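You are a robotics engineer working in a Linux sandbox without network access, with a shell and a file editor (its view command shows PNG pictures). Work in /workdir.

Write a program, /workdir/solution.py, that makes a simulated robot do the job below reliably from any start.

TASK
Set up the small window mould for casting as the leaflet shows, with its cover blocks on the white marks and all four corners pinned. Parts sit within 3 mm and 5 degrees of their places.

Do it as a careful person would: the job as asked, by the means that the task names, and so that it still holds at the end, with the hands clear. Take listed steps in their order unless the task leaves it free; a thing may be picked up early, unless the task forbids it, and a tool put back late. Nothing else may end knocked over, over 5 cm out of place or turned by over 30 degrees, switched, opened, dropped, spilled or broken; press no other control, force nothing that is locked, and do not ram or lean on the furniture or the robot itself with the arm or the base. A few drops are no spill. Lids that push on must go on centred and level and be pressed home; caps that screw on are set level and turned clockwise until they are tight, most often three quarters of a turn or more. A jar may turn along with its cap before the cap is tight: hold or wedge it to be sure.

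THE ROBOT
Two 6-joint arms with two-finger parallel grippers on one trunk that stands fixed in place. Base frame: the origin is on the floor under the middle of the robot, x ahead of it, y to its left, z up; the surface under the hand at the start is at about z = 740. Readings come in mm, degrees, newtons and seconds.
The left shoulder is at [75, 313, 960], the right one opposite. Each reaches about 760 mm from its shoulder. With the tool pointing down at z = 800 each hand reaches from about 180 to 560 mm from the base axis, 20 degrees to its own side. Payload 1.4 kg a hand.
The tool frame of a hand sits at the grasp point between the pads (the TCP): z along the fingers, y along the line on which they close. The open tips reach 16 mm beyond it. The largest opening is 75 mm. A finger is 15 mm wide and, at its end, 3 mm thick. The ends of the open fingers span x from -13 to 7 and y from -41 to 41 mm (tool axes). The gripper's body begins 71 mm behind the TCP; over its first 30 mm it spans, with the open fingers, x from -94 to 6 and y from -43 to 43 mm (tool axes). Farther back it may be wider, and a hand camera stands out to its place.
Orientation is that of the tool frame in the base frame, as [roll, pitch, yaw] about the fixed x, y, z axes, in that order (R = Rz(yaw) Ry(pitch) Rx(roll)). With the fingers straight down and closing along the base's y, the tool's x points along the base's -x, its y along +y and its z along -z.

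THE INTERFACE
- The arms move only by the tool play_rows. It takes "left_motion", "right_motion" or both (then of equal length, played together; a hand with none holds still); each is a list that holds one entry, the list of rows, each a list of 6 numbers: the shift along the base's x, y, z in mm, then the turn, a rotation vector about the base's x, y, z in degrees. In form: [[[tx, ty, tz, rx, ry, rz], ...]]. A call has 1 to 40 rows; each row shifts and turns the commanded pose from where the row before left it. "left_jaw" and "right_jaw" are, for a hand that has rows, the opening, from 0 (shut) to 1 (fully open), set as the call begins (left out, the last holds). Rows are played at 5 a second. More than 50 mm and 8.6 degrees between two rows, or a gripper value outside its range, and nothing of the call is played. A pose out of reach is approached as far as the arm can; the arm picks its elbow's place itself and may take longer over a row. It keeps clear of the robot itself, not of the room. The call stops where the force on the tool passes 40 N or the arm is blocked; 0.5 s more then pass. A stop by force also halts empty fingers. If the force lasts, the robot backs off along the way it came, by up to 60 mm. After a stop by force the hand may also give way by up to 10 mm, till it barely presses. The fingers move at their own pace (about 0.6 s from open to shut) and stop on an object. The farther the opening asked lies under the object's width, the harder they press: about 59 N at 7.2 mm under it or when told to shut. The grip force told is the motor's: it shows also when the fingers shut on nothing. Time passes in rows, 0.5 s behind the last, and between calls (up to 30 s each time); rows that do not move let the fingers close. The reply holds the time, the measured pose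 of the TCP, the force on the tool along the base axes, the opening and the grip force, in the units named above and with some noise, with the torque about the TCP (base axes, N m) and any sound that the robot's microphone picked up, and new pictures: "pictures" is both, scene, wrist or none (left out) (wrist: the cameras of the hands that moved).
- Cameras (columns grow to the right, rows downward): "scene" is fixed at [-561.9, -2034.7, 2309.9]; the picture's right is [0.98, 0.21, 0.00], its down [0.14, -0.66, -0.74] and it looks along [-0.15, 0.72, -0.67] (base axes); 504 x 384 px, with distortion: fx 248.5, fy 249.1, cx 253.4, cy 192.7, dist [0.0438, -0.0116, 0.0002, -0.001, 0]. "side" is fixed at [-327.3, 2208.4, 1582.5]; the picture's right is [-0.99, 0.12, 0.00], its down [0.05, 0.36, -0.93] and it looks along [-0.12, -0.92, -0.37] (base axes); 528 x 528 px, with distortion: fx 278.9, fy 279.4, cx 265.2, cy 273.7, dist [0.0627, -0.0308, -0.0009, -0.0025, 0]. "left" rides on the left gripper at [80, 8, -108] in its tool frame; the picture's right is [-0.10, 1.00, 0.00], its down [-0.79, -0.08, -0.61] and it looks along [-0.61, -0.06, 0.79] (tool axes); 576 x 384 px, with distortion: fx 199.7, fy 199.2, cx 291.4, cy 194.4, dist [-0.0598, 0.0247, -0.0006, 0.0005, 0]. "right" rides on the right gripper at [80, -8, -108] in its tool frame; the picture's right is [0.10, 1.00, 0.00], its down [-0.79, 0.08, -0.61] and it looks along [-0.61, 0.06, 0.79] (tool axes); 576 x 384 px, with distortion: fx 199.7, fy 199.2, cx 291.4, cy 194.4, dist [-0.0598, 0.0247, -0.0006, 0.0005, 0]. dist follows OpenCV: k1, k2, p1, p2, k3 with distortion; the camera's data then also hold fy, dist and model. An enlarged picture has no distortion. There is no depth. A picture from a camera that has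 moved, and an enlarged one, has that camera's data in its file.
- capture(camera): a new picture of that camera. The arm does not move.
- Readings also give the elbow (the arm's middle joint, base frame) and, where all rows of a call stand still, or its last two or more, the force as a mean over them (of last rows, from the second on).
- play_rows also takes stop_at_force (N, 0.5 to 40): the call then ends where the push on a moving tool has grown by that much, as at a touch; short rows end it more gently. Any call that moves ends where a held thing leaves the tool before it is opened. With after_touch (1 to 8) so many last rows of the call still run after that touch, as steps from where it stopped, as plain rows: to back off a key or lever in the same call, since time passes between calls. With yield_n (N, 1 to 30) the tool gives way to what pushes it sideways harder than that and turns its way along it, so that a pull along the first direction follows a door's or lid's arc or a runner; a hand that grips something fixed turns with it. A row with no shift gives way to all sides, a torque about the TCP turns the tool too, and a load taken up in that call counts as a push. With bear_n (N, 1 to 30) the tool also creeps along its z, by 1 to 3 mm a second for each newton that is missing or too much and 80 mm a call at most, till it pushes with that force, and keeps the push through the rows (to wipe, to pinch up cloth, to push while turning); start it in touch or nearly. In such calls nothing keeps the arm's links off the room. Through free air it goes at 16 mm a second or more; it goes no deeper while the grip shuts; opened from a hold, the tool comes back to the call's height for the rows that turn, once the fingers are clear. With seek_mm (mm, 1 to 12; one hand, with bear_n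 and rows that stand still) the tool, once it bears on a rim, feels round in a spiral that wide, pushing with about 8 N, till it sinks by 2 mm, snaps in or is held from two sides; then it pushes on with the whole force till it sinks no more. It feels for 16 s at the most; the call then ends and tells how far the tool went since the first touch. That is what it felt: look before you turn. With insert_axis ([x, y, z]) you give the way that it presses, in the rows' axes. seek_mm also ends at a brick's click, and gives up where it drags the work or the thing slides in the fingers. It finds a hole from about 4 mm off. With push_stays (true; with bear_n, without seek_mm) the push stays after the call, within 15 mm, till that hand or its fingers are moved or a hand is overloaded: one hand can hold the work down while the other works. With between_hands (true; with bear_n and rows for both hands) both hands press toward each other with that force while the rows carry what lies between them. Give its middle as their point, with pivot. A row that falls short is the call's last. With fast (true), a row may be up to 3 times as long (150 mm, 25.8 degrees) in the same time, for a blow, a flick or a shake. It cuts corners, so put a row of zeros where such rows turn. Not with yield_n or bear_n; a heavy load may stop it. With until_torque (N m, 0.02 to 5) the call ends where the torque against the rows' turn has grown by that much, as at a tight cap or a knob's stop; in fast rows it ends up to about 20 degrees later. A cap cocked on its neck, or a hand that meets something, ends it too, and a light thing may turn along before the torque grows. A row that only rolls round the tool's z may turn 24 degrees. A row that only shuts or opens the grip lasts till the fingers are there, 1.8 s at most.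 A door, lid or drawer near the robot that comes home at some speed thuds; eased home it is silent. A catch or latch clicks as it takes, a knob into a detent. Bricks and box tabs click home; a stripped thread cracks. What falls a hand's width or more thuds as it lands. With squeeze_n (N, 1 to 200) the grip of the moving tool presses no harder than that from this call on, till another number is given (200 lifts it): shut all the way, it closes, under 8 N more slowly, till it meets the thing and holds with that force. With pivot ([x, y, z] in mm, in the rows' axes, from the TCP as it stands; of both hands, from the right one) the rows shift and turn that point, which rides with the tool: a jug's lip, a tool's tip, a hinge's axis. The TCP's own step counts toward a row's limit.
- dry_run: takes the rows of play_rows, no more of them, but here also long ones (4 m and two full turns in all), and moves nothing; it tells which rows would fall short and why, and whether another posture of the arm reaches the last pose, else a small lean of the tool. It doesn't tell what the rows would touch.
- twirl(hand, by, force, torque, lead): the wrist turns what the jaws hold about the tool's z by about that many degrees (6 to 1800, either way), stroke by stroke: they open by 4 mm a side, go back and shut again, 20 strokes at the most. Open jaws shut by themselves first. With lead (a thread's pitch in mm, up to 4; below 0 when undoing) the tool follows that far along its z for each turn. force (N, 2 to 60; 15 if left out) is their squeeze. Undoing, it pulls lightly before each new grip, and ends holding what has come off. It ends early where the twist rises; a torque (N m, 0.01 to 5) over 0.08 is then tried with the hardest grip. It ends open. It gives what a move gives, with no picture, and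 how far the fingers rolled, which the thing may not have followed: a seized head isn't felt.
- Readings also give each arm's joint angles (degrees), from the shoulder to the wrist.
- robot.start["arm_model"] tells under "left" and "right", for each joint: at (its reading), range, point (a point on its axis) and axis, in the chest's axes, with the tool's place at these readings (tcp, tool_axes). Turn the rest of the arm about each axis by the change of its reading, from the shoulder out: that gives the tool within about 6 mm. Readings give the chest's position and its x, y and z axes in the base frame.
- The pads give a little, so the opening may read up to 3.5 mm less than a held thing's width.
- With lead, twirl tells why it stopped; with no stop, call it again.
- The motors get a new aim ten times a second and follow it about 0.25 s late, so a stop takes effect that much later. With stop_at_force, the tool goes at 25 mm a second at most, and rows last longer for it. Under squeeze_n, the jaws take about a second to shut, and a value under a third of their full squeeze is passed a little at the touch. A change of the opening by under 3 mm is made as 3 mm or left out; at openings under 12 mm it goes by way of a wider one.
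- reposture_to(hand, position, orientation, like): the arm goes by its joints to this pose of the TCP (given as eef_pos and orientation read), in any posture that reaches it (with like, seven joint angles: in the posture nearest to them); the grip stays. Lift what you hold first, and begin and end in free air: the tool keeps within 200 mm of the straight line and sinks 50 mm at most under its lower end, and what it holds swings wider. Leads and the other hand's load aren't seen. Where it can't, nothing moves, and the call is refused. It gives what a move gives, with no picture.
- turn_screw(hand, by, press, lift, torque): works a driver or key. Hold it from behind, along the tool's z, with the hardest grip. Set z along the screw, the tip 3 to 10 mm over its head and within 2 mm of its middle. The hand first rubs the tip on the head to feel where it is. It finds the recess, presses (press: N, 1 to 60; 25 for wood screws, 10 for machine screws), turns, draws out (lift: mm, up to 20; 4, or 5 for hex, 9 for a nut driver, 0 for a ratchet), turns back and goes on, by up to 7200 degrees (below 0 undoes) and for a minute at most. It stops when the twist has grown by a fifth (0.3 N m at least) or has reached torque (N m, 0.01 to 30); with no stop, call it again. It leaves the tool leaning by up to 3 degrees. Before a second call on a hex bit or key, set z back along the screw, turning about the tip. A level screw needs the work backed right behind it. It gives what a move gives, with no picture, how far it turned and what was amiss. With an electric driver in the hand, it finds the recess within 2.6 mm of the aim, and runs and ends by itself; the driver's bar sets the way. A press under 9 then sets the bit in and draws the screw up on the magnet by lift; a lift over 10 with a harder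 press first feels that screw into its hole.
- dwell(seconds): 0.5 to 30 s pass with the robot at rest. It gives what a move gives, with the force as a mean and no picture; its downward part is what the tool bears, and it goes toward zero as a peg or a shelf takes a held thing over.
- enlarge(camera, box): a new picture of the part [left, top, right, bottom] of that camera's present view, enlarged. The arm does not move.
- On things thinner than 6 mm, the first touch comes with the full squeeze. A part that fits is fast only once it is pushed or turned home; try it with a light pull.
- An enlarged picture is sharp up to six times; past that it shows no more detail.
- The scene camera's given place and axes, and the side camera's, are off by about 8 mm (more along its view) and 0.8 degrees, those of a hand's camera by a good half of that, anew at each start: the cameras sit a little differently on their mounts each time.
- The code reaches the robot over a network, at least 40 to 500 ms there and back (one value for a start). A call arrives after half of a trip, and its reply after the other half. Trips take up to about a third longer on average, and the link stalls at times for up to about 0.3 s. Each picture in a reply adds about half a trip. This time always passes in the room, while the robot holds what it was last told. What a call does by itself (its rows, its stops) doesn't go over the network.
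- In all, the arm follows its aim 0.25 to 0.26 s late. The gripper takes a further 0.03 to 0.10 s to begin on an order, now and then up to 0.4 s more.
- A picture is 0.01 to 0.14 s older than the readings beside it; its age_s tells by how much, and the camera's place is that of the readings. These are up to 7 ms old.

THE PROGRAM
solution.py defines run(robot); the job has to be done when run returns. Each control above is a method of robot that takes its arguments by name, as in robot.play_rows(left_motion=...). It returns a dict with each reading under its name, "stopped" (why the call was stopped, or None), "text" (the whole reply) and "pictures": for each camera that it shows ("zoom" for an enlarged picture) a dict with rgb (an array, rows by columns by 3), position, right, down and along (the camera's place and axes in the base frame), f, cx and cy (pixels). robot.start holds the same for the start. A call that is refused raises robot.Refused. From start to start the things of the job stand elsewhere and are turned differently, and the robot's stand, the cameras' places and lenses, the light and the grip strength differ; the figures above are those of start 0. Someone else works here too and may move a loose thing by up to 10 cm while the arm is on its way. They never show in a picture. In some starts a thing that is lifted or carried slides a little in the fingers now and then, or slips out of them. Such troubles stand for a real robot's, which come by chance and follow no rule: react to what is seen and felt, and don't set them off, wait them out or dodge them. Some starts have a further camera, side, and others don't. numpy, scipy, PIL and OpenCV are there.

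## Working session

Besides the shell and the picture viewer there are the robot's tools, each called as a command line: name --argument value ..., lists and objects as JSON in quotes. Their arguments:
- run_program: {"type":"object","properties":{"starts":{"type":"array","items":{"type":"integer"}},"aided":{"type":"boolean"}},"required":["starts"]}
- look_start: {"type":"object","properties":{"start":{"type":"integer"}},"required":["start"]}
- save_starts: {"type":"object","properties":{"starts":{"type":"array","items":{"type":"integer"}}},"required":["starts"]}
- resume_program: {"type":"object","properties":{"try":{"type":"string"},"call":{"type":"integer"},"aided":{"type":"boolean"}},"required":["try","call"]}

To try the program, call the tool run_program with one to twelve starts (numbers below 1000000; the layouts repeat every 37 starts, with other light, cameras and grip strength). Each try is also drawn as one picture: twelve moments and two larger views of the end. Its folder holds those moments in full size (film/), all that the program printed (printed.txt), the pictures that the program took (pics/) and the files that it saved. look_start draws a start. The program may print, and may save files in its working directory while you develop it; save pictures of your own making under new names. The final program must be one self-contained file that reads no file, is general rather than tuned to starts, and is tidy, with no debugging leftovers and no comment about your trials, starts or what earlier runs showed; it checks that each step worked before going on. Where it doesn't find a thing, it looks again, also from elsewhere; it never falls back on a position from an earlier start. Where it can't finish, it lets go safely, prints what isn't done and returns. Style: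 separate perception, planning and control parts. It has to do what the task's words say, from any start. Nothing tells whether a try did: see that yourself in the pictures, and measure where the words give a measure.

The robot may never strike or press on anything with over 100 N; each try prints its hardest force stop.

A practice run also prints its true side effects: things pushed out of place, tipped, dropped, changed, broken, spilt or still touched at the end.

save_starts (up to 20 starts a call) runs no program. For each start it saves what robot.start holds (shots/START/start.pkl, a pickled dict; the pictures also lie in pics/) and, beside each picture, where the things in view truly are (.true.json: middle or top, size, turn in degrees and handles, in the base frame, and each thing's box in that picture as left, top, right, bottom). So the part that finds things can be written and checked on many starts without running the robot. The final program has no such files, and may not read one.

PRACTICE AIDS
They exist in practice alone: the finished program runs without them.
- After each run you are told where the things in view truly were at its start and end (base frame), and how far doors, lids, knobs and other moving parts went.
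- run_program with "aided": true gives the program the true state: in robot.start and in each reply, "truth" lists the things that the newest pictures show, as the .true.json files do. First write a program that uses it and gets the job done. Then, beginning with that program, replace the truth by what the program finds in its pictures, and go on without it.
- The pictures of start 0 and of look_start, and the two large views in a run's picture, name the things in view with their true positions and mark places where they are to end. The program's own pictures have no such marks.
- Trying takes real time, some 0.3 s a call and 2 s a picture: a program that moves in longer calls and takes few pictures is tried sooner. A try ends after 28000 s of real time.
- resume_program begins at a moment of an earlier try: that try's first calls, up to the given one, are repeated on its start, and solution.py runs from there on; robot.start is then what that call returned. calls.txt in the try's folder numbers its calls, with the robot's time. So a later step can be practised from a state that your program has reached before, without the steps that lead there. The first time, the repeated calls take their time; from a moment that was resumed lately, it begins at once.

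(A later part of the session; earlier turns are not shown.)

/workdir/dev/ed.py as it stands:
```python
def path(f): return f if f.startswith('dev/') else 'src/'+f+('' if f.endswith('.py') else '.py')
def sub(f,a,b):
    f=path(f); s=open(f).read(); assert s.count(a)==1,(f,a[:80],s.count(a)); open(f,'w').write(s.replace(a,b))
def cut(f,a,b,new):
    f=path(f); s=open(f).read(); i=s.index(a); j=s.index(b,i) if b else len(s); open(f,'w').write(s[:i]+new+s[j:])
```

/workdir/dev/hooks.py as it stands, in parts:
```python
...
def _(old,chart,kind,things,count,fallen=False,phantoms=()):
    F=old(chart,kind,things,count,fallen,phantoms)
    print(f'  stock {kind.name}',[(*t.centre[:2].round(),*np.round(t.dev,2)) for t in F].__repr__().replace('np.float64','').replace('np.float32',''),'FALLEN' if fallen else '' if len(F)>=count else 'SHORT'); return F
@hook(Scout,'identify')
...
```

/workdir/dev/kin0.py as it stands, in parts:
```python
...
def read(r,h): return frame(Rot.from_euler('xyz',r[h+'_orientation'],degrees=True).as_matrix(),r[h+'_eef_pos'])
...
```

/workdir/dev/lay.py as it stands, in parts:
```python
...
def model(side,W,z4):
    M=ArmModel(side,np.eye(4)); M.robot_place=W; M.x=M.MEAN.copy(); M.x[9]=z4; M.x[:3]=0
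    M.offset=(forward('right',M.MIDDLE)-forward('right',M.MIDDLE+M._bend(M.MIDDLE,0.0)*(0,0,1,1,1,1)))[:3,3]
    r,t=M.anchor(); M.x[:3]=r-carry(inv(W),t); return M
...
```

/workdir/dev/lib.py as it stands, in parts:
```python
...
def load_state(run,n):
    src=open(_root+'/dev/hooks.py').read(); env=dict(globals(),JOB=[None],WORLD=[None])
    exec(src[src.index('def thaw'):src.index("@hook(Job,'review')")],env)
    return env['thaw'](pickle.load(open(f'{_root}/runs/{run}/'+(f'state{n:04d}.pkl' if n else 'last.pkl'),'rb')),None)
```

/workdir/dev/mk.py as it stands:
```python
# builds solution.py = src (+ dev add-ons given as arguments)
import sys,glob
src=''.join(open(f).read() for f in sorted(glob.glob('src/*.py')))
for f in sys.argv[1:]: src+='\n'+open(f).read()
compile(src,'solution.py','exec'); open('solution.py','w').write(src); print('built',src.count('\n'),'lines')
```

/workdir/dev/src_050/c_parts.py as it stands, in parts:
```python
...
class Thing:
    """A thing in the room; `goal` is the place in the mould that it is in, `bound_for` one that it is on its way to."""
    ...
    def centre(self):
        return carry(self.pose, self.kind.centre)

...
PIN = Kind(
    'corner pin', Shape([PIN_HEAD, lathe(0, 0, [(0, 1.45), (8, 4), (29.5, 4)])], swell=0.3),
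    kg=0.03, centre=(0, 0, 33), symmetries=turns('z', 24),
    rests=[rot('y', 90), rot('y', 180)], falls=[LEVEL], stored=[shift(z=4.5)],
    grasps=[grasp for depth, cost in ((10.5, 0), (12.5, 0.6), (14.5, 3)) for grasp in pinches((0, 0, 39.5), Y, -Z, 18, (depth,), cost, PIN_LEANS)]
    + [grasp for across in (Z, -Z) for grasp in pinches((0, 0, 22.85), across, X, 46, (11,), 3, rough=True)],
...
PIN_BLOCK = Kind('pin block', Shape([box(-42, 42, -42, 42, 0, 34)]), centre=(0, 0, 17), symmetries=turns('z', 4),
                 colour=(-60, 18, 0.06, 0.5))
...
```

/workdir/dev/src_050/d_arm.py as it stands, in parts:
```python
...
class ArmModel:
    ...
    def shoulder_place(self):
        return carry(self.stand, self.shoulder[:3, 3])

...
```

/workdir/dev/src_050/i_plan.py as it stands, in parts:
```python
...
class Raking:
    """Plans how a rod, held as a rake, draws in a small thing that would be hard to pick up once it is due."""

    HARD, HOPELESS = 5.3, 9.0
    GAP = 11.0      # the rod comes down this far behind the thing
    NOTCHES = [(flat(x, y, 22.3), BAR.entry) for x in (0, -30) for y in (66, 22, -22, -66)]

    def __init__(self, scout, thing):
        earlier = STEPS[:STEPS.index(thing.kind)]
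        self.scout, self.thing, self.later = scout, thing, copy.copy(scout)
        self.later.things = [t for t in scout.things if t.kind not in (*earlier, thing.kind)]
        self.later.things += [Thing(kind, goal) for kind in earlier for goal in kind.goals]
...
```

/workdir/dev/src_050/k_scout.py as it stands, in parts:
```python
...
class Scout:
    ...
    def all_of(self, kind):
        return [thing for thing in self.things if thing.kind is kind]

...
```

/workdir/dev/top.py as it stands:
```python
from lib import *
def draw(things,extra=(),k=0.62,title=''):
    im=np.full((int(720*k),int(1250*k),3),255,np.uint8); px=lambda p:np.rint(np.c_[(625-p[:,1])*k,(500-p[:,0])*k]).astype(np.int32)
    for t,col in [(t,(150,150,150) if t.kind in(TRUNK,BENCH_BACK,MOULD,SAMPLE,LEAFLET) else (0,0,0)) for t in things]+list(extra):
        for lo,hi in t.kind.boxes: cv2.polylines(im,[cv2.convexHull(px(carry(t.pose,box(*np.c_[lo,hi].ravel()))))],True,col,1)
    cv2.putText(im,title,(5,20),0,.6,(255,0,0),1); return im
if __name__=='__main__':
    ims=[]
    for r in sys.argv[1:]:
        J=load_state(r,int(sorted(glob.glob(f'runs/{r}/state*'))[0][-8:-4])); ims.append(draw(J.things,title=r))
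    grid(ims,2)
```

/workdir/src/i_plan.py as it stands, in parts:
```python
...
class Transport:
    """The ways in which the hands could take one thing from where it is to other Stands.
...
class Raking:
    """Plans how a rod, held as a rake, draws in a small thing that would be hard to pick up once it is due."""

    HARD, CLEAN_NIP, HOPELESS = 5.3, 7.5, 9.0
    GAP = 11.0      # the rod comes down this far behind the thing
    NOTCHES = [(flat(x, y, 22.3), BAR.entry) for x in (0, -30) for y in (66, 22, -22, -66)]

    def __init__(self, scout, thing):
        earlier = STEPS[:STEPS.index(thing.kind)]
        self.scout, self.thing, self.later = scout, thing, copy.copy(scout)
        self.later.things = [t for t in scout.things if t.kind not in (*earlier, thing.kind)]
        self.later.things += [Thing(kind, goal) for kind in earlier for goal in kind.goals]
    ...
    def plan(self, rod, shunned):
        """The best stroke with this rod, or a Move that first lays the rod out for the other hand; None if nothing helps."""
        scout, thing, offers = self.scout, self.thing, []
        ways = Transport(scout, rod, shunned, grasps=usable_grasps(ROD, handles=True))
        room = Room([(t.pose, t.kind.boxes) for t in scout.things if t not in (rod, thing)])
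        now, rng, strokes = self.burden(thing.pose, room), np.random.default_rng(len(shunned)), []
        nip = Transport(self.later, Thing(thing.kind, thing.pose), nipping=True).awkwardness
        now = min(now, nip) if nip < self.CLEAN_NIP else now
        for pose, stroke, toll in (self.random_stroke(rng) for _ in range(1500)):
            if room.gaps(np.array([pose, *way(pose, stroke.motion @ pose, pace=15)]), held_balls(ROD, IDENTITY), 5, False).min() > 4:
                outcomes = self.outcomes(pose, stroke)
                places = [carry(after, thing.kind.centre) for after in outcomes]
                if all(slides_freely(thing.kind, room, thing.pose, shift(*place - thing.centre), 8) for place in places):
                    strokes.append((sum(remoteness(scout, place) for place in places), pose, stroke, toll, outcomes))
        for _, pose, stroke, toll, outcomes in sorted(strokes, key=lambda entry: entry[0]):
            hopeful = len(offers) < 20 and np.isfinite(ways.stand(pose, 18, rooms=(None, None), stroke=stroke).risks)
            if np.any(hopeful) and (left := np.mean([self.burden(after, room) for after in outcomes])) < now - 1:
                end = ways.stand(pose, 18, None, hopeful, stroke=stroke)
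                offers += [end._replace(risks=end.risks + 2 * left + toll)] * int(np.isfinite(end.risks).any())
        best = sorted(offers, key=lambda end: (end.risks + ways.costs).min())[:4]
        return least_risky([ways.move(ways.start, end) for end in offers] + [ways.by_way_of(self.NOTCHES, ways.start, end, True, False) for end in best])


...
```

```bash
cd /workdir && export OMP_NUM_THREADS=1 && cat > dev/t11.py <<'EOF'
import sys; sys.path.insert(0,'dev')
from lib import *
for r in sys.argv[1:]:
    J=load_state(r,int(sorted(glob.glob(f'runs/{r}/state*'))[0][-8:-4]))
    for t in J.all_of(PIN):
        R=Raking(J,t)
        if R.needed:
            print(r,t.centre[:2].round(),t.pose[:2,2].round(1),[round(Transport(R.later,Thing(PIN,t.pose),slop=s,nipping=True).awkwardness,1) for s in (0,3,7)],'block',J.all_of(PIN_BLOCK)[0].centre[:2].round(),'shoulder',J.hands[0].model.shoulder_place[:2].round(),flush=True)
EOF
python dev/t11.py 050_start143 049_start106 046_start32 050_start114 049_start103 049_start108 046_start15 046_start1 049_start90 2>&1 | sed 's/np.float64//g'; grep -v "^    " runs/050_start143/log.txt | grep -E "corner pin" | cut -c1-170 | head -30
```

```text
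050_start143 [281. 235.] [-0.4  0.9] [(inf), (9.9), (7.7)] block [209. 264.] shoulder [-346.  304.]
050_start143 [336. 195.] [0.1 1. ] [(11.2), (10.9), (10.9)] block [209. 264.] shoulder [-346.  304.]
049_start106 [281. 235.] [-0.5  0.9] [(inf), (9.3), (7.4)] block [210. 265.] shoulder [-346.  305.]
049_start106 [335. 194.] [0.3 0.9] [(11.6), (11.2), (10.3)] block [210. 265.] shoulder [-346.  305.]
046_start32 [281. 235.] [-0.4  0.9] [(inf), (11.6), (7.7)] block [211. 263.] shoulder [-345.  304.]
046_start32 [338. 195.] [0.1 1. ] [(12.1), (11.1), (10.5)] block [211. 263.] shoulder [-345.  304.]
050_start114 [237. 207.] [ 1.  -0.1] [(inf), (inf), (5.0)] block [210. 265.] shoulder [-364.  298.]
050_start114 [294. 260.] [-0.1 -1. ] [(5.4), (5.2), (5.1)] block [210. 265.] shoulder [-364.  298.]
050_start114 [153. 280.] [-0.2  1. ] [(7.6), (5.0), (2.5)] block [210. 265.] shoulder [-364.  298.]
049_start103 [314. 136.] [ 1.  -0.2] [(inf), (13.2), (10.8)] block [210. 265.] shoulder [-373.  300.]
049_start103 [292. 297.] [-0.8 -0.7] [(8.9), (7.7), (6.9)] block [210. 265.] shoulder [-373.  300.]
049_start103 [305. 212.] [-0.  1.] [(8.8), (8.7), (8.4)] block [210. 265.] shoulder [-373.  300.]
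049_start108 [274. 173.] [-0.8 -0.6] [(6.8), (6.7), (4.3)] block [209. 265.] shoulder [-370.  253.]
049_start108 [312. 228.] [-0.3 -1. ] [(8.5), (8.3), (8.3)] block [209. 265.] shoulder [-370.  253.]
046_start15 [329. 298.] [-1.   0.1] [(inf), (inf), (11.5)] block [207. 266.] shoulder [-384.  200.]
046_start15 [317. 153.] [-1.   0.1] [(10.8), (10.7), (10.7)] block [207. 266.] shoulder [-384.  200.]
046_start1 [315. 239.] [1.  0.2] [(11.6), (9.8), (7.8)] block [210. 270.] shoulder [-362.  298.]
046_start1 [343. 358.] [0.3 1. ] [(12.8), (12.8), (12.8)] block [210. 270.] shoulder [-362.  298.]
049_start90 [318. 152.] [-0.8 -0.6] [(13.3), (13.2), (13.1)] block [209. 266.] shoulder [-419.  203.]
  stock corner pin [((199.0), (171.0), (0.83), (0.9)), ((281.0), (235.0), (0.88), (0.71)), ((336.0), (195.0), (0.75), (0.82)), ((211.0), (345.0), (0.81), (0.69))] 
  IDENT 638 corner pin at [337. 196.   4.] z-axis [ 0.2  1.  -0. ]
MOVE 642 ribbed rod left risk22.0 [  0. -21.] lean42 -> [252. 121.] lean41 RAKE corner pin [337. 196.] by [-47. 135.] grip[-0.5  0.   9. ] askew0
  stock corner pin [((302.0), (204.0), (0.66), (0.74)), ((294.0), (206.0), (0.65), (0.63))] FALLEN
  IDENT 697 corner pin at [305. 202.   4.] z-axis [ 0.2  1.  -0. ]
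  IDENT 703 corner pin at [305. 202.   4.] z-axis [ 0.2  1.  -0. ]
MOVE 707 ribbed rod left risk30.5 [  1. -20.] lean30 -> [283. 295.] lean49 RAKE corner pin [305. 202.] by [-50. -30.] grip[-0.5  0.   9. ] askew0
  stock corner pin [((273.0), (207.0), (0.88), (0.89))] FALLEN
  IDENT 761 corner pin at [274. 207.   4.] z-axis [ 0.3  1.  -0. ]
MOVE 1229 corner pin left risk13.9 [211. 345.] lean28 -> [137. 391.] lean28 stage grip[-6.2  0.  13.6] askew0
MOVE 1261 corner pin left risk6.3 [138. 394.] lean34 -> [ 128. -164.] lean56 goal grip[ 4.9  0.  16.1] askew0
MOVE 1301 corner pin left risk14.6 [200. 172.] lean18 -> [ 12. 393.] lean10 stage grip[-6.9  0.  13.6] askew0
a corner pin is not where it was
  stock corner pin [((229.0), (102.0), (0.88), (0.96))] FALLEN
  IDENT 1328 corner pin at [229. 102.   4.] z-axis [-0.3  1.  -0. ]
MOVE 1328 corner pin left risk15.5 [229. 102.] lean31 -> [ 97. 215.] lean28 stage grip[-6.2  0.  15.6] askew0
MOVE 1356 corner pin left risk6.6 [100. 212.] lean29 -> [-128. -164.] lean62 goal grip[ 5.2  0.  13.6] askew0
MOVE 1389 corner pin left risk20.4 [274. 207.] lean36 -> [-76. 392.] lean20 stage grip[-6.6  0.  12.3] askew0
MOVE 1419 corner pin left risk6.7 [-74. 390.] lean43 -> [128. 164.] lean48 goal grip[-5.3  0.  16.8] askew0
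a corner pin is not where it was
  stock corner pin [((266.0), (238.0), (0.88), (0.28))] FALLEN
  IDENT 1474 corner pin at [267. 238.   4.] z-axis [ 0.5  0.9 -0. ]
MOVE 1477 corner pin left risk19.2 [267. 238.] lean36 -> [ 34. 383.] lean6 stage grip[-0.5 10.1 11. ] askew1
  IDENT 1508 corner pin at [ 38. 389.   4.] z-axis [-0.9  0.4 -0. ]
MOVE 1511 corner pin left risk6.8 [ 38. 390.] lean50 -> [-128.  164.] lean40 goal grip[-4.7  0.  17.5] askew0
```

```bash
cd /workdir && export OMP_NUM_THREADS=1 && cat > dev/ee.py <<'EOF'
from ed import *
sub('i_plan','HARD, CLEAN_NIP, HOPELESS = 5.3, 7.5, 9.0','HARD, HOPELESS = 5.3, 9.0')
sub('i_plan','nip < self.CLEAN_NIP','nip < self.HOPELESS')
EOF
python dev/ee.py && K=BP timeout 500 python dev/rk.py 046_start15 050_start116 046_start1 050_start137 | cut -c1-200
```

```text
046_start15 c=[-14, 3]
   corner pin [317. 153.] ax[-1.   0.1] a9.0 nip10.8 left r35 len36 lean59 tilt11 x101 -> [293. 158.] a9.0 11s
   rod right to [  0. -22.] r32 33s
   corner pin [329. 298.] ax[-1.   0.1] a9.0 nipinf left r28 len40 lean62 tilt21 x-0 -> [300. 297.] a6.9 18s
   corner pin [293. 158.] a9.0 nip7.9 NONE
   corner pin [300. 297.] a6.9 nip6.9 NONE
050_start116 c=[0, -20]
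   cover block [ 394. -234.] ax[-0. -0.] a9.0 nipinf right r35 len45 lean60 tilt6 x101 -> [ 364. -255.] a9.0 15s
   cover block [ 364. -255.] ax[-0.  0.] a9.0 nipinf right r28 len59 lean69 tilt61 x5 -> [ 318. -254.] a2.6 8s
046_start1 c=[7, -29]
   cover block [ 253. -298.] ax[-0.  0.] a9.0 nip12.4 right r8 len76 lean45 tilt7 x-2 -> [ 197. -311.] a1.5 15s
   rod right to [ 0. 22.] r35 16s
   corner pin [315. 239.] ax[1.  0.2] a9.0 nip11.6 left r31 len59 lean47 tilt7 x98 -> [310. 252.] a9.0 19s
   corner pin [310. 252.] ax[1.  0.2] a9.0 nip9.0 left r30 len44 lean46 tilt10 x-0 -> [310. 263.] a9.0 12s
   corner pin [310. 263.] ax[1.  0.2] a9.0 nip9.2 left r30 len44 lean46 tilt10 x-0 -> [309. 274.] a9.0 14s
   corner pin [309. 274.] ax[1.  0.2] a9.0 nip9.0 left r19 len122 lean29 tilt28 x-8 -> [307. 385.] a2.4 14s
   corner pin [343. 358.] ax[0.3 1. ] a9.0 nip12.8 left r21 len55 lean35 tilt21 x-10 -> [327. 317.] a5.7 15s
   corner pin [327. 317.] a5.7 nip5.7 NONE
050_start137 c=[20, -14]
   rod right to [  0. -22.] r17 14s
   corner pin [438. 277.] ax[0. 1.] a9.0 nip9.7 left r13 len107 lean45 tilt7 x0 -> [340. 261.] a4.8 15s
```

```bash
cd /workdir && rm -rf dev/src_051 && cp -r src dev/src_051 && python dev/mk.py dev/hooks.py && python -c "import ast;ast.parse(open('solution.py').read())"
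```

```text
built 3100 lines
```

run_program --starts '[53,164,41,115,52,40,66,71,69,38,42,62]'

```text
start 53: the program ran to its end; ended at 4476 s after 1338 calls; force stops 0; side effects: none; picture: runs/051_start53/film.png
truly, at the start (base frame, mm): cover block middle [531.0, -364.0, 748.0], turned 101.0 degrees; cover block middle [697.0, -343.0, 748.0], turned 91.0 degrees; cover block middle [769.0, -167.0, 748.0], turned -116.0 degrees; cover block middle [652.0, -360.0, 748.0], turned 23.0 degrees; short grille bar middle [435.0, -123.0, 762.0], turned 4.0 degrees; short grille bar middle [437.0, -160.0, 762.0], turned 4.0 degrees; short grille bar middle [440.0, -198.0, 762.0], turned 4.0 degrees; short grille bar middle [442.0, -236.0, 762.0], turned 4.0 degrees; ribbed rod middle [445.0, -274.0, 759.0], turned 4.0 degrees; ribbed rod middle [447.0, -312.0, 759.0], turned 4.0 degrees; core frame middle [745.0, 32.0, 749.0], turned -94.0 degrees; long mould wall middle [495.0, 458.0, 765.0], turned 0.0 degrees; long mould wall middle [529.0, 635.0, 765.0], turned 178.0 degrees; short mould wall middle [439.0, 322.0, 767.0], turned -1.0 degrees; short mould wall middle [440.0, 534.0, 767.0], turned -4.0 degrees; corner pin middle [808.0, 257.0, 749.0], turned -52.0 degrees
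truly, at the end (base frame, mm): cover block middle [573.0, 2.0, 753.0], turned -90.0 degrees; short grille bar middle [478.0, 78.0, 771.0], turned 0.0 degrees; short grille bar middle [482.0, 34.0, 770.0], turned 0.0 degrees; ribbed rod middle [572.0, 98.0, 758.0], turned -90.0 degrees; core frame middle [716.0, -79.0, 749.0], turned -83.0 degrees; long mould wall middle [495.0, 458.0, 765.0], turned 0.0 degrees; long mould wall middle [529.0, 635.0, 765.0], turned 178.0 degrees; short mould wall middle [439.0, 322.0, 767.0], turned -1.0 degrees; short mould wall middle [440.0, 534.0, 767.0], turned -4.0 degrees; bar rest middle [442.0, -220.0, 751.0], turned -86.0 degrees
Not done: 4 of 4 x corner pin
calls 1338 t 4476.0 cpu 649 placed 10
wall {'reposture_to': 0, 'nreposture_to': 2, 'play_rows': 1440, 'nplay_rows': 854, 'play_rowsP': 253, 'nplay_rowsP': 289, 'enlarge': 92, 'nenlarge': 193}

start 164: the program ran to its end; ended at 4449 s after 1174 calls; force stops 0; side effects: none; picture: runs/051_start164/film.png
truly, at the start (base frame, mm): cover block middle [531.0, -364.0, 748.0], turned 101.0 degrees; cover block middle [697.0, -343.0, 748.0], turned 91.0 degrees; cover block middle [769.0, -167.0, 748.0], turned -116.0 degrees; cover block middle [652.0, -360.0, 748.0], turned 23.0 degrees; short grille bar middle [435.0, -122.0, 762.0], turned 4.0 degrees; short grille bar middle [437.0, -160.0, 762.0], turned 4.0 degrees; short grille bar middle [440.0, -198.0, 762.0], turned 4.0 degrees; short grille bar middle [442.0, -236.0, 762.0], turned 4.0 degrees; ribbed rod middle [445.0, -274.0, 759.0], turned 4.0 degrees; ribbed rod middle [447.0, -312.0, 759.0], turned 4.0 degrees; core frame middle [745.0, 32.0, 749.0], turned -94.0 degrees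; long mould wall middle [495.0, 459.0, 765.0], turned 0.0 degrees; long mould wall middle [529.0, 635.0, 765.0], turned 178.0 degrees; short mould wall middle [439.0, 322.0, 767.0], turned -1.0 degrees; short mould wall middle [440.0, 534.0, 767.0], turned -4.0 degrees; corner pin middle [808.0, 258.0, 749.0], turned -52.0 degrees
truly, at the end (base frame, mm): short grille bar middle [480.0, 34.0, 770.0], turned 0.0 degrees; short grille bar middle [479.0, 123.0, 771.0], turned 0.0 degrees; short grille bar middle [480.0, 167.0, 770.0], turned 0.0 degrees; core frame middle [480.0, 100.0, 786.0], turned -90.0 degrees; long mould wall middle [495.0, 459.0, 765.0], turned 0.0 degrees; long mould wall middle [354.0, 101.0, 770.0], turned 90.0 degrees; short mould wall middle [439.0, 322.0, 767.0], turned -1.0 degrees; short mould wall middle [440.0, 534.0, 767.0], turned -4.0 degrees; corner pin middle [476.0, 390.0, 749.0], turned 56.0 degrees; corner pin middle [650.0, 553.0, 749.0], turned 43.0 degrees; pin block middle [690.0, 365.0, 757.0], turned -90.0 degrees; mould pallet middle [480.0, 100.0, 764.0], turned -90.0 degrees; bar rest middle [441.0, -219.0, 751.0], turned -86.0 degrees
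EXC RuntimeError('dev limit') ['run:3093', 'run:2967', 'finish:2952', 'work:2923']
calls 1174 t 4447.9 cpu 1075 placed 12
wall {'reposture_to': 1, 'nreposture_to': 2, 'play_rows': 1368, 'nplay_rows': 730, 'play_rowsP': 244, 'nplay_rowsP': 258, 'enlarge': 105, 'nenlarge': 184}

start 41: the program ran to its end; ended at 3072 s after 920 calls; force stops 0; side effects: vm end1 on the floor; picture: runs/051_start41/film.png
truly, at the start (base frame, mm): cover block middle [485.0, -122.0, 748.0], turned 110.0 degrees; cover block middle [570.0, -195.0, 748.0], turned 128.0 degrees; cover block middle [574.0, -122.0, 748.0], turned -166.0 degrees; cover block middle [563.0, -251.0, 748.0], turned -121.0 degrees; short grille bar middle [318.0, -146.0, 762.0], turned 4.0 degrees; short grille bar middle [320.0, -183.0, 762.0], turned 4.0 degrees; short grille bar middle [323.0, -221.0, 762.0], turned 4.0 degrees; short grille bar middle [326.0, -259.0, 762.0], turned 4.0 degrees; ribbed rod middle [329.0, -297.0, 759.0], turned 4.0 degrees; ribbed rod middle [331.0, -335.0, 759.0], turned 4.0 degrees; core frame middle [704.0, 59.0, 749.0], turned -88.0 degrees; long mould wall middle [455.0, 462.0, 765.0], turned 3.0 degrees; long mould wall middle [474.0, 531.0, 765.0], turned 179.0 degrees; short mould wall middle [398.0, 354.0, 767.0], turned 0.0 degrees; short mould wall middle [439.0, 408.0, 767.0], turned 1.0 degrees; corner pin middle [720.0, 219.0, 749.0], turned -4.0 degrees
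truly, at the end (base frame, mm): cover block middle [522.0, 0.0, 753.0], turned -90.0 degrees; short grille bar middle [428.0, 34.0, 770.0], turned 0.0 degrees; short grille bar middle [430.0, 167.0, 770.0], turned 0.0 degrees; short grille bar middle [430.0, 78.0, 771.0], turned 0.0 degrees; short grille bar middle [430.0, 122.0, 771.0], turned 0.0 degrees; ribbed rod middle [337.0, 100.0, 758.0], turned 90.0 degrees; ribbed rod middle [522.0, 101.0, 758.0], turned 90.0 degrees; core frame middle [429.0, 100.0, 786.0], turned -90.0 degrees; long mould wall middle [556.0, 101.0, 770.0], turned -90.0 degrees; long mould wall middle [303.0, 100.0, 770.0], turned 90.0 degrees; short mould wall middle [527.0, 24.0, 13.0], turned -101.0 degrees; short mould wall middle [429.0, 264.0, 772.0], turned 0.0 degrees; bar rest middle [325.0, -240.0, 751.0], turned -86.0 degrees
Not done: 4 of 4 x corner pin
calls 920 t 3071.4 cpu 818 placed 14
wall {'reposture_to': 1, 'nreposture_to': 3, 'play_rows': 947, 'nplay_rows': 570, 'play_rowsP': 215, 'nplay_rowsP': 240, 'enlarge': 54, 'nenlarge': 107}

start 115: the program ran to its end; ended at 3132 s after 1067 calls; force stops 1, the hardest at 40 N; side effects: none; picture: runs/051_start115/film.png
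truly, at the start (base frame, mm): cover block middle [485.0, -122.0, 748.0], turned 110.0 degrees; cover block middle [570.0, -195.0, 748.0], turned 128.0 degrees; cover block middle [573.0, -122.0, 748.0], turned -166.0 degrees; cover block middle [563.0, -251.0, 748.0], turned -121.0 degrees; short grille bar middle [318.0, -146.0, 762.0], turned 4.0 degrees; short grille bar middle [320.0, -184.0, 762.0], turned 4.0 degrees; short grille bar middle [323.0, -221.0, 762.0], turned 4.0 degrees; short grille bar middle [326.0, -259.0, 762.0], turned 4.0 degrees; ribbed rod middle [328.0, -297.0, 759.0], turned 4.0 degrees; ribbed rod middle [331.0, -335.0, 759.0], turned 4.0 degrees; core frame middle [704.0, 59.0, 749.0], turned -88.0 degrees; long mould wall middle [455.0, 462.0, 765.0], turned 3.0 degrees; long mould wall middle [474.0, 531.0, 765.0], turned 179.0 degrees; short mould wall middle [399.0, 354.0, 767.0], turned 0.0 degrees; short mould wall middle [439.0, 408.0, 767.0], turned 1.0 degrees; corner pin middle [721.0, 218.0, 749.0], turned -4.0 degrees
truly, at the end (base frame, mm): cover block middle [337.0, 0.0, 753.0], turned 90.0 degrees; cover block middle [339.0, 201.0, 753.0], turned 90.0 degrees; short grille bar middle [431.0, 34.0, 770.0], turned 0.0 degrees; short grille bar middle [429.0, 167.0, 770.0], turned 0.0 degrees; short grille bar middle [430.0, 121.0, 770.0], turned 0.0 degrees; short grille bar middle [431.0, 78.0, 770.0], turned 0.0 degrees; ribbed rod middle [523.0, 100.0, 758.0], turned 90.0 degrees; core frame middle [430.0, 100.0, 786.0], turned -90.0 degrees; long mould wall middle [557.0, 99.0, 770.0], turned -90.0 degrees; long mould wall middle [304.0, 100.0, 770.0], turned 90.0 degrees; short mould wall middle [431.0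, -64.0, 772.0], turned 180.0 degrees; short mould wall middle [429.0, 262.0, 772.0], turned 0.0 degrees; corner pin middle [301.0, 263.0, 791.0], turned 114.0 degrees; corner pin middle [558.0, -64.0, 791.0], turned 62.0 degrees; corner pin middle [303.0, -64.0, 791.0], turned -25.0 degrees; bar rest middle [325.0, -241.0, 751.0], turned -86.0 degrees
STATE 1066 cpu 228 mem 262
calls 1067 t 3131.8 cpu 226 placed 19
wall {'reposture_to': 1, 'nreposture_to': 4, 'play_rows': 1155, 'nplay_rows': 741, 'play_rowsP': 160, 'nplay_rowsP': 181, 'enlarge': 66, 'nenlarge': 141}

start 52: the program ran to its end; ended at 6066 s after 1842 calls; force stops 0; side effects: none; picture: runs/051_start52/film.png
truly, at the start (base frame, mm): cover block middle [590.0, -358.0, 748.0], turned 36.0 degrees; cover block middle [665.0, -143.0, 748.0], turned -67.0 degrees; cover block middle [746.0, -129.0, 748.0], turned 93.0 degrees; cover block middle [721.0, -241.0, 748.0], turned 18.0 degrees; short grille bar middle [412.0, -159.0, 762.0], turned -8.0 degrees; short grille bar middle [406.0, -196.0, 762.0], turned -8.0 degrees; short grille bar middle [401.0, -234.0, 762.0], turned -8.0 degrees; short grille bar middle [396.0, -272.0, 762.0], turned -8.0 degrees; ribbed rod middle [390.0, -309.0, 759.0], turned -8.0 degrees; ribbed rod middle [385.0, -347.0, 759.0], turned -8.0 degrees; core frame middle [703.0, 76.0, 749.0], turned -90.0 degrees; long mould wall middle [493.0, 453.0, 765.0], turned 1.0 degrees; long mould wall middle [445.0, 559.0, 765.0], turned -3.0 degrees; short mould wall middle [394.0, 332.0, 767.0], turned -7.0 degrees; short mould wall middle [408.0, 396.0, 767.0], turned -1.0 degrees; corner pin middle [772.0, 397.0, 749.0], turned -97.0 degrees
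truly, at the end (base frame, mm): cover block middle [338.0, 1.0, 753.0], turned 90.0 degrees; short grille bar middle [430.0, 122.0, 770.0], turned 0.0 degrees; short grille bar middle [430.0, 78.0, 770.0], turned 0.0 degrees; short grille bar middle [431.0, 34.0, 770.0], turned 0.0 degrees; ribbed rod middle [338.0, 100.0, 758.0], turned -90.0 degrees; core frame middle [430.0, 100.0, 786.0], turned -90.0 degrees; long mould wall middle [304.0, 100.0, 770.0], turned 90.0 degrees; long mould wall middle [556.0, 101.0, 770.0], turned -90.0 degrees; short mould wall middle [429.0, -63.0, 772.0], turned -180.0 degrees; short mould wall middle [430.0, 264.0, 772.0], turned 0.0 degrees; corner pin middle [706.0, 361.0, 749.0], turned 78.0 degrees; pin block middle [640.0, 365.0, 757.0], turned -90.0 degrees; leaflet middle [905.0, 155.0, 873.0], turned -90.0 degrees; mould pallet middle [430.0, 100.0, 764.0], turned -90.0 degrees; bar rest middle [399.0, -251.0, 751.0], turned -98.0 degrees
EXC RuntimeError('dev limit') ['run:3093', 'run:2967', 'finish:2952', 'work:2923']
calls 1842 t 6066.3 cpu 906 placed 18
wall {'reposture_to': 1, 'nreposture_to': 3, 'play_rows': 2030, 'nplay_rows': 1203, 'play_rowsP': 347, 'nplay_rowsP': 401, 'enlarge': 109, 'nenlarge': 235}

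start 40: the program ran to its end; ended at 3237 s after 1029 calls; force stops 0; side effects: none; picture: runs/051_start40/film.png
truly, at the start (base frame, mm): cover block middle [536.0, -469.0, 748.0], turned -152.0 degrees; cover block middle [405.0, -507.0, 748.0], turned -169.0 degrees; cover block middle [539.0, -231.0, 748.0], turned -25.0 degrees; cover block middle [630.0, -272.0, 748.0], turned -103.0 degrees; short grille bar middle [382.0, -228.0, 762.0], turned -2.0 degrees; short grille bar middle [380.0, -266.0, 762.0], turned -2.0 degrees; short grille bar middle [379.0, -303.0, 762.0], turned -2.0 degrees; short grille bar middle [378.0, -341.0, 762.0], turned -2.0 degrees; ribbed rod middle [377.0, -379.0, 759.0], turned -2.0 degrees; ribbed rod middle [375.0, -417.0, 759.0], turned -2.0 degrees; core frame middle [692.0, 44.0, 749.0], turned -83.0 degrees; long mould wall middle [439.0, 532.0, 765.0], turned 18.0 degrees; long mould wall middle [439.0, 426.0, 765.0], turned 179.0 degrees; short mould wall middle [419.0, 240.0, 767.0], turned 2.0 degrees; short mould wall middle [388.0, 325.0, 767.0], turned 6.0 degrees; corner pin middle [726.0, 270.0, 749.0], turned -7.0 degrees
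truly, at the end (base frame, mm): cover block middle [337.0, 100.0, 753.0], turned -90.0 degrees; cover block middle [337.0, -101.0, 753.0], turned -90.0 degrees; short grille bar middle [430.0, 22.0, 770.0], turned 0.0 degrees; short grille bar middle [430.0, 66.0, 770.0], turned 0.0 degrees; short grille bar middle [428.0, -22.0, 770.0], turned 0.0 degrees; short grille bar middle [429.0, -66.0, 770.0], turned 0.0 degrees; ribbed rod middle [521.0, 2.0, 758.0], turned 90.0 degrees; ribbed rod middle [337.0, -2.0, 758.0], turned -90.0 degrees; core frame middle [430.0, 0.0, 786.0], turned -90.0 degrees; long mould wall middle [556.0, 0.0, 770.0], turned -90.0 degrees; long mould wall middle [303.0, 0.0, 770.0], turned 90.0 degrees; short mould wall middle [429.0, 163.0, 772.0], turned 0.0 degrees; short mould wall middle [429.0, -163.0, 772.0], turned -180.0 degrees; corner pin middle [557.0, 164.0, 791.0], turned -52.0 degrees; corner pin middle [302.0, 163.0, 791.0], turned 9.0 degrees; corner pin middle [557.0, -164.0, 791.0], turned -116.0 degrees
STATE 1028 cpu 391 mem 263
calls 1029 t 3236.9 cpu 389 placed 19
wall {'reposture_to': 1, 'nreposture_to': 3, 'play_rows': 1117, 'nplay_rows': 673, 'play_rowsP': 184, 'nplay_rowsP': 195, 'enlarge': 90, 'nenlarge': 158}

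start 66: the program ran to its end; ended at 4293 s after 1379 calls; force stops 0; side effects: none; picture: runs/051_start66/film.png
truly, at the start (base frame, mm): cover block middle [668.0, -323.0, 748.0], turned 118.0 degrees; cover block middle [539.0, -279.0, 748.0], turned -25.0 degrees; cover block middle [495.0, -521.0, 748.0], turned 17.0 degrees; cover block middle [624.0, -515.0, 748.0], turned -178.0 degrees; short grille bar middle [318.0, -230.0, 762.0], turned 9.0 degrees; short grille bar middle [324.0, -267.0, 762.0], turned 9.0 degrees; short grille bar middle [331.0, -305.0, 762.0], turned 9.0 degrees; short grille bar middle [337.0, -342.0, 762.0], turned 9.0 degrees; ribbed rod middle [343.0, -380.0, 759.0], turned 9.0 degrees; ribbed rod middle [349.0, -417.0, 759.0], turned 9.0 degrees; core frame middle [708.0, -17.0, 749.0], turned 90.0 degrees; long mould wall middle [427.0, 346.0, 765.0], turned 1.0 degrees; long mould wall middle [410.0, 530.0, 765.0], turned 29.0 degrees; short mould wall middle [396.0, 248.0, 767.0], turned -1.0 degrees; short mould wall middle [420.0, 298.0, 767.0], turned 0.0 degrees; corner pin middle [727.0, 306.0, 749.0], turned -47.0 degrees
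truly, at the end (base frame, mm): short grille bar middle [430.0, -66.0, 770.0], turned 180.0 degrees; short grille bar middle [430.0, 22.0, 770.0], turned 0.0 degrees; short grille bar middle [429.0, 66.0, 770.0], turned 0.0 degrees; core frame middle [430.0, 0.0, 786.0], turned 90.0 degrees; long mould wall middle [557.0, 0.0, 770.0], turned -90.0 degrees; long mould wall middle [303.0, 0.0, 770.0], turned 90.0 degrees; short mould wall middle [430.0, -163.0, 772.0], turned -180.0 degrees; short mould wall middle [430.0, 164.0, 772.0], turned 0.0 degrees; corner pin middle [558.0, -164.0, 791.0], turned 54.0 degrees; corner pin middle [302.0, -164.0, 791.0], turned -137.0 degrees; bar rest middle [333.0, -323.0, 751.0], turned -81.0 degrees
STATE 1378 cpu 515 mem 261
calls 1379 t 4292.8 cpu 513 placed 19
wall {'reposture_to': 0, 'nreposture_to': 2, 'play_rows': 1548, 'nplay_rows': 961, 'play_rowsP': 210, 'nplay_rowsP': 229, 'enlarge': 89, 'nenlarge': 187}

start 71: the program ran to its end; ended at 4174 s after 1328 calls; force stops 1, the hardest at 40 N; side effects: none; picture: runs/051_start71/film.png
truly, at the start (base frame, mm): cover block middle [608.0, -202.0, 748.0], turned -23.0 degrees; cover block middle [560.0, -397.0, 748.0], turned -4.0 degrees; cover block middle [612.0, -324.0, 748.0], turned 47.0 degrees; cover block middle [695.0, -109.0, 748.0], turned 73.0 degrees; short grille bar middle [431.0, -241.0, 762.0], turned -26.0 degrees; short grille bar middle [415.0, -275.0, 762.0], turned -26.0 degrees; short grille bar middle [399.0, -309.0, 762.0], turned -26.0 degrees; short grille bar middle [382.0, -343.0, 762.0], turned -26.0 degrees; ribbed rod middle [366.0, -378.0, 759.0], turned -26.0 degrees; ribbed rod middle [349.0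, -412.0, 759.0], turned -26.0 degrees; core frame middle [685.0, 50.0, 749.0], turned -90.0 degrees; long mould wall middle [438.0, 414.0, 765.0], turned -2.0 degrees; long mould wall middle [456.0, 505.0, 765.0], turned 1.0 degrees; short mould wall middle [426.0, 279.0, 767.0], turned -3.0 degrees; short mould wall middle [393.0, 351.0, 767.0], turned 5.0 degrees; corner pin middle [656.0, 400.0, 749.0], turned 128.0 degrees
truly, at the end (base frame, mm): cover block middle [338.0, -49.0, 753.0], turned -90.0 degrees; cover block middle [522.0, 151.0, 753.0], turned -90.0 degrees; cover block middle [337.0, 150.0, 753.0], turned 90.0 degrees; short grille bar middle [429.0, 117.0, 770.0], turned 0.0 degrees; short grille bar middle [429.0, -16.0, 770.0], turned 0.0 degrees; short grille bar middle [430.0, 28.0, 770.0], turned 0.0 degrees; short grille bar middle [432.0, 72.0, 770.0], turned 0.0 degrees; ribbed rod middle [521.0, 50.0, 758.0], turned 90.0 degrees; ribbed rod middle [337.0, 50.0, 758.0], turned -90.0 degrees; core frame middle [430.0, 50.0, 786.0], turned -90.0 degrees; long mould wall middle [304.0, 49.0, 770.0], turned 90.0 degrees; long mould wall middle [556.0, 51.0, 770.0], turned -90.0 degrees; short mould wall middle [430.0, 214.0, 772.0], turned 0.0 degrees; short mould wall middle [430.0, -113.0, 772.0], turned -180.0 degrees; corner pin middle [392.0, -206.0, 763.0], turned -147.0 degrees; bar rest middle [391.0, -326.0, 751.0], turned -116.0 degrees
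Not done: 1 of 4 x corner pin
calls 1328 t 4173.6 cpu 728 placed 18
wall {'reposture_to': 2, 'nreposture_to': 7, 'play_rows': 1377, 'nplay_rows': 855, 'play_rowsP': 244, 'nplay_rowsP': 279, 'enlarge': 90, 'nenlarge': 187}

start 69: the program ran to its end; ended at 4398 s after 1277 calls; force stops 2, the hardest at 40 N; side effects: none; picture: runs/051_start69/film.png
truly, at the start (base frame, mm): cover block middle [716.0, -173.0, 748.0], turned -123.0 degrees; cover block middle [430.0, -498.0, 748.0], turned -10.0 degrees; cover block middle [631.0, -521.0, 748.0], turned 142.0 degrees; cover block middle [697.0, -367.0, 748.0], turned -22.0 degrees; short grille bar middle [465.0, -243.0, 762.0], turned -3.0 degrees; short grille bar middle [463.0, -281.0, 762.0], turned -3.0 degrees; short grille bar middle [461.0, -319.0, 762.0], turned -3.0 degrees; short grille bar middle [459.0, -357.0, 762.0], turned -3.0 degrees; ribbed rod middle [457.0, -395.0, 759.0], turned -3.0 degrees; ribbed rod middle [455.0, -433.0, 759.0], turned -3.0 degrees; core frame middle [710.0, 9.0, 749.0], turned -90.0 degrees; long mould wall middle [434.0, 353.0, 765.0], turned 2.0 degrees; long mould wall middle [501.0, 508.0, 765.0], turned -176.0 degrees; short mould wall middle [424.0, 233.0, 767.0], turned 4.0 degrees; short mould wall middle [409.0, 290.0, 767.0], turned 2.0 degrees; corner pin middle [652.0, 343.0, 749.0], turned -115.0 degrees
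truly, at the end (base frame, mm): cover block middle [339.0, 101.0, 753.0], turned -90.0 degrees; cover block middle [523.0, 102.0, 753.0], turned 90.0 degrees; cover block middle [523.0, -99.0, 753.0], turned -90.0 degrees; cover block middle [338.0, -99.0, 753.0], turned -90.0 degrees; short grille bar middle [428.0, 22.0, 770.0], turned 0.0 degrees; short grille bar middle [431.0, -66.0, 770.0], turned 0.0 degrees; short grille bar middle [431.0, 66.0, 770.0], turned 0.0 degrees; short grille bar middle [431.0, -22.0, 770.0], turned 0.0 degrees; ribbed rod middle [338.0, 1.0, 758.0], turned 90.0 degrees; ribbed rod middle [523.0, 1.0, 758.0], turned 90.0 degrees; core frame middle [430.0, 0.0, 786.0], turned -90.0 degrees; long mould wall middle [556.0, 1.0, 770.0], turned -90.0 degrees; long mould wall middle [304.0, 1.0, 770.0], turned 90.0 degrees; short mould wall middle [429.0, 165.0, 772.0], turned 0.0 degrees; short mould wall middle [431.0, -162.0, 772.0], turned -180.0 degrees; corner pin middle [787.0, 124.0, 749.0], turned -74.0 degrees
Not done: 1 of 4 x corner pin
calls 1277 t 4397.9 cpu 475 placed 18
wall {'reposture_to': 3, 'nreposture_to': 7, 'play_rows': 1404, 'nplay_rows': 835, 'play_rowsP': 257, 'nplay_rowsP': 266, 'enlarge': 102, 'nenlarge': 169}

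start 38: the program ran to its end; ended at 4047 s after 1290 calls; force stops 0; side effects: none; picture: runs/051_start38/film.png
truly, at the start (base frame, mm): cover block middle [678.0, -461.0, 748.0], turned -5.0 degrees; cover block middle [683.0, -297.0, 748.0], turned 129.0 degrees; cover block middle [349.0, -489.0, 748.0], turned 24.0 degrees; cover block middle [539.0, -485.0, 748.0], turned -106.0 degrees; short grille bar middle [458.0, -226.0, 762.0], turned 7.0 degrees; short grille bar middle [462.0, -264.0, 762.0], turned 7.0 degrees; short grille bar middle [467.0, -302.0, 762.0], turned 7.0 degrees; short grille bar middle [471.0, -339.0, 762.0], turned 7.0 degrees; ribbed rod middle [476.0, -377.0, 759.0], turned 7.0 degrees; ribbed rod middle [481.0, -415.0, 759.0], turned 7.0 degrees; core frame middle [695.0, -17.0, 749.0], turned -100.0 degrees; long mould wall middle [486.0, 350.0, 765.0], turned -3.0 degrees; long mould wall middle [494.0, 476.0, 765.0], turned 176.0 degrees; short mould wall middle [417.0, 220.0, 767.0], turned 1.0 degrees; short mould wall middle [434.0, 287.0, 767.0], turned -2.0 degrees; corner pin middle [618.0, 241.0, 767.0], turned -163.0 degrees
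truly, at the end (base frame, mm): short grille bar middle [428.0, 65.0, 770.0], turned 0.0 degrees; short grille bar middle [429.0, -22.0, 770.0], turned 0.0 degrees; short grille bar middle [431.0, 21.0, 770.0], turned 0.0 degrees; short grille bar middle [426.0, -66.0, 770.0], turned 0.0 degrees; core frame middle [429.0, 0.0, 786.0], turned -90.0 degrees; long mould wall middle [556.0, 1.0, 770.0], turned -90.0 degrees; long mould wall middle [303.0, -1.0, 770.0], turned 90.0 degrees; short mould wall middle [430.0, -163.0, 772.0], turned -180.0 degrees; short mould wall middle [429.0, 163.0, 772.0], turned 0.0 degrees; corner pin middle [557.0, -163.0, 791.0], turned 165.0 degrees; corner pin middle [303.0, -165.0, 791.0], turned -129.0 degrees; bar rest middle [469.0, -323.0, 751.0], turned -83.0 degrees
STATE 1289 cpu 372 mem 262
calls 1290 t 4046.9 cpu 371 placed 19
wall {'reposture_to': 1, 'nreposture_to': 4, 'play_rows': 1451, 'nplay_rows': 872, 'play_rowsP': 210, 'nplay_rowsP': 230, 'enlarge': 102, 'nenlarge': 184}

start 42: the program ran to its end; ended at 3865 s after 1282 calls; force stops 1, the hardest at 40 N; side effects: none; picture: runs/051_start42/film.png
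truly, at the start (base frame, mm): cover block middle [576.0, -174.0, 748.0], turned -133.0 degrees; cover block middle [520.0, -175.0, 748.0], turned 90.0 degrees; cover block middle [573.0, -77.0, 748.0], turned 122.0 degrees; short grille bar middle [364.0, -125.0, 762.0], turned -6.0 degrees; short grille bar middle [359.0, -162.0, 762.0], turned -6.0 degrees; short grille bar middle [355.0, -200.0, 762.0], turned -6.0 degrees; short grille bar middle [351.0, -238.0, 762.0], turned -6.0 degrees; ribbed rod middle [346.0, -276.0, 759.0], turned -6.0 degrees; ribbed rod middle [342.0, -314.0, 759.0], turned -6.0 degrees; core frame middle [638.0, 94.0, 749.0], turned -84.0 degrees; long mould wall middle [487.0, 460.0, 765.0], turned 5.0 degrees; long mould wall middle [395.0, 519.0, 765.0], turned 0.0 degrees; short mould wall middle [375.0, 327.0, 767.0], turned 0.0 degrees; short mould wall middle [376.0, 396.0, 767.0], turned -1.0 degrees; corner pin middle [361.0, 598.0, 749.0], turned 165.0 degrees; corner pin middle [617.0, 255.0, 749.0], turned 70.0 degrees
truly, at the end (base frame, mm): cover block middle [288.0, -1.0, 753.0], turned 90.0 degrees; cover block middle [288.0, 201.0, 753.0], turned 90.0 degrees; short grille bar middle [380.0, 34.0, 770.0], turned 0.0 degrees; short grille bar middle [381.0, 167.0, 770.0], turned 0.0 degrees; short grille bar middle [378.0, 122.0, 770.0], turned 0.0 degrees; short grille bar middle [380.0, 78.0, 770.0], turned 0.0 degrees; ribbed rod middle [288.0, 100.0, 758.0], turned 90.0 degrees; ribbed rod middle [472.0, 101.0, 758.0], turned 89.0 degrees; core frame middle [379.0, 100.0, 786.0], turned -90.0 degrees; long mould wall middle [506.0, 101.0, 770.0], turned -90.0 degrees; long mould wall middle [253.0, 101.0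, 770.0], turned 90.0 degrees; short mould wall middle [380.0, -62.0, 772.0], turned 180.0 degrees; short mould wall middle [379.0, 262.0, 772.0], turned 0.0 degrees; corner pin middle [508.0, -63.0, 791.0], turned 13.0 degrees; corner pin middle [251.0, 264.0, 791.0], turned 0.0 degrees; corner pin middle [252.0, -63.0, 791.0], turned -60.0 degrees
STATE 1281 cpu 383 mem 261
calls 1282 t 3865.1 cpu 381 placed 19
wall {'reposture_to': 1, 'nreposture_to': 4, 'play_rows': 1375, 'nplay_rows': 871, 'play_rowsP': 207, 'nplay_rowsP': 223, 'enlarge': 98, 'nenlarge': 184}

start 62: the program ran to its end; ended at 4000 s after 1183 calls; force stops 0; side effects: none; picture: runs/051_start62/film.png
truly, at the start (base frame, mm): cover block middle [620.0, -333.0, 748.0], turned -112.0 degrees; cover block middle [625.0, -283.0, 748.0], turned 143.0 degrees; cover block middle [545.0, -384.0, 748.0], turned -103.0 degrees; short grille bar middle [364.0, -171.0, 762.0], turned -12.0 degrees; short grille bar middle [356.0, -209.0, 762.0], turned -12.0 degrees; short grille bar middle [348.0, -246.0, 762.0], turned -12.0 degrees; short grille bar middle [341.0, -283.0, 762.0], turned -12.0 degrees; ribbed rod middle [333.0, -320.0, 759.0], turned -12.0 degrees; ribbed rod middle [325.0, -357.0, 759.0], turned -12.0 degrees; core frame middle [641.0, 84.0, 749.0], turned -97.0 degrees; long mould wall middle [391.0, 450.0, 765.0], turned 0.0 degrees; long mould wall middle [451.0, 583.0, 765.0], turned 14.0 degrees; short mould wall middle [348.0, 337.0, 767.0], turned 6.0 degrees; short mould wall middle [370.0, 398.0, 767.0], turned 0.0 degrees; corner pin middle [731.0, 346.0, 749.0], turned 47.0 degrees; corner pin middle [674.0, 416.0, 749.0], turned 38.0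 degrees
truly, at the end (base frame, mm): cover block middle [288.0, 1.0, 753.0], turned 90.0 degrees; short grille bar middle [378.0, 165.0, 770.0], turned 0.0 degrees; short grille bar middle [379.0, 122.0, 770.0], turned 0.0 degrees; short grille bar middle [381.0, 79.0, 770.0], turned 0.0 degrees; short grille bar middle [380.0, 34.0, 770.0], turned 0.0 degrees; ribbed rod middle [473.0, 101.0, 758.0], turned 90.0 degrees; ribbed rod middle [288.0, 100.0, 758.0], turned -90.0 degrees; core frame middle [381.0, 100.0, 786.0], turned -90.0 degrees; long mould wall middle [507.0, 100.0, 770.0], turned -90.0 degrees; long mould wall middle [254.0, 99.0, 770.0], turned 90.0 degrees; short mould wall middle [379.0, -64.0, 772.0], turned -180.0 degrees; short mould wall middle [381.0, 263.0, 772.0], turned 0.0 degrees; corner pin middle [507.0, -64.0, 791.0], turned -66.0 degrees; corner pin middle [252.0, -64.0, 791.0], turned -53.0 degrees; bar rest middle [345.0, -264.0, 751.0], turned -102.0 degrees
STATE 1182 cpu 276 mem 262
calls 1183 t 3999.3 cpu 274 placed 19
wall {'reposture_to': 1, 'nreposture_to': 2, 'play_rows': 1377, 'nplay_rows': 840, 'play_rowsP': 191, 'nplay_rowsP': 193, 'enlarge': 97, 'nenlarge': 148}
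```

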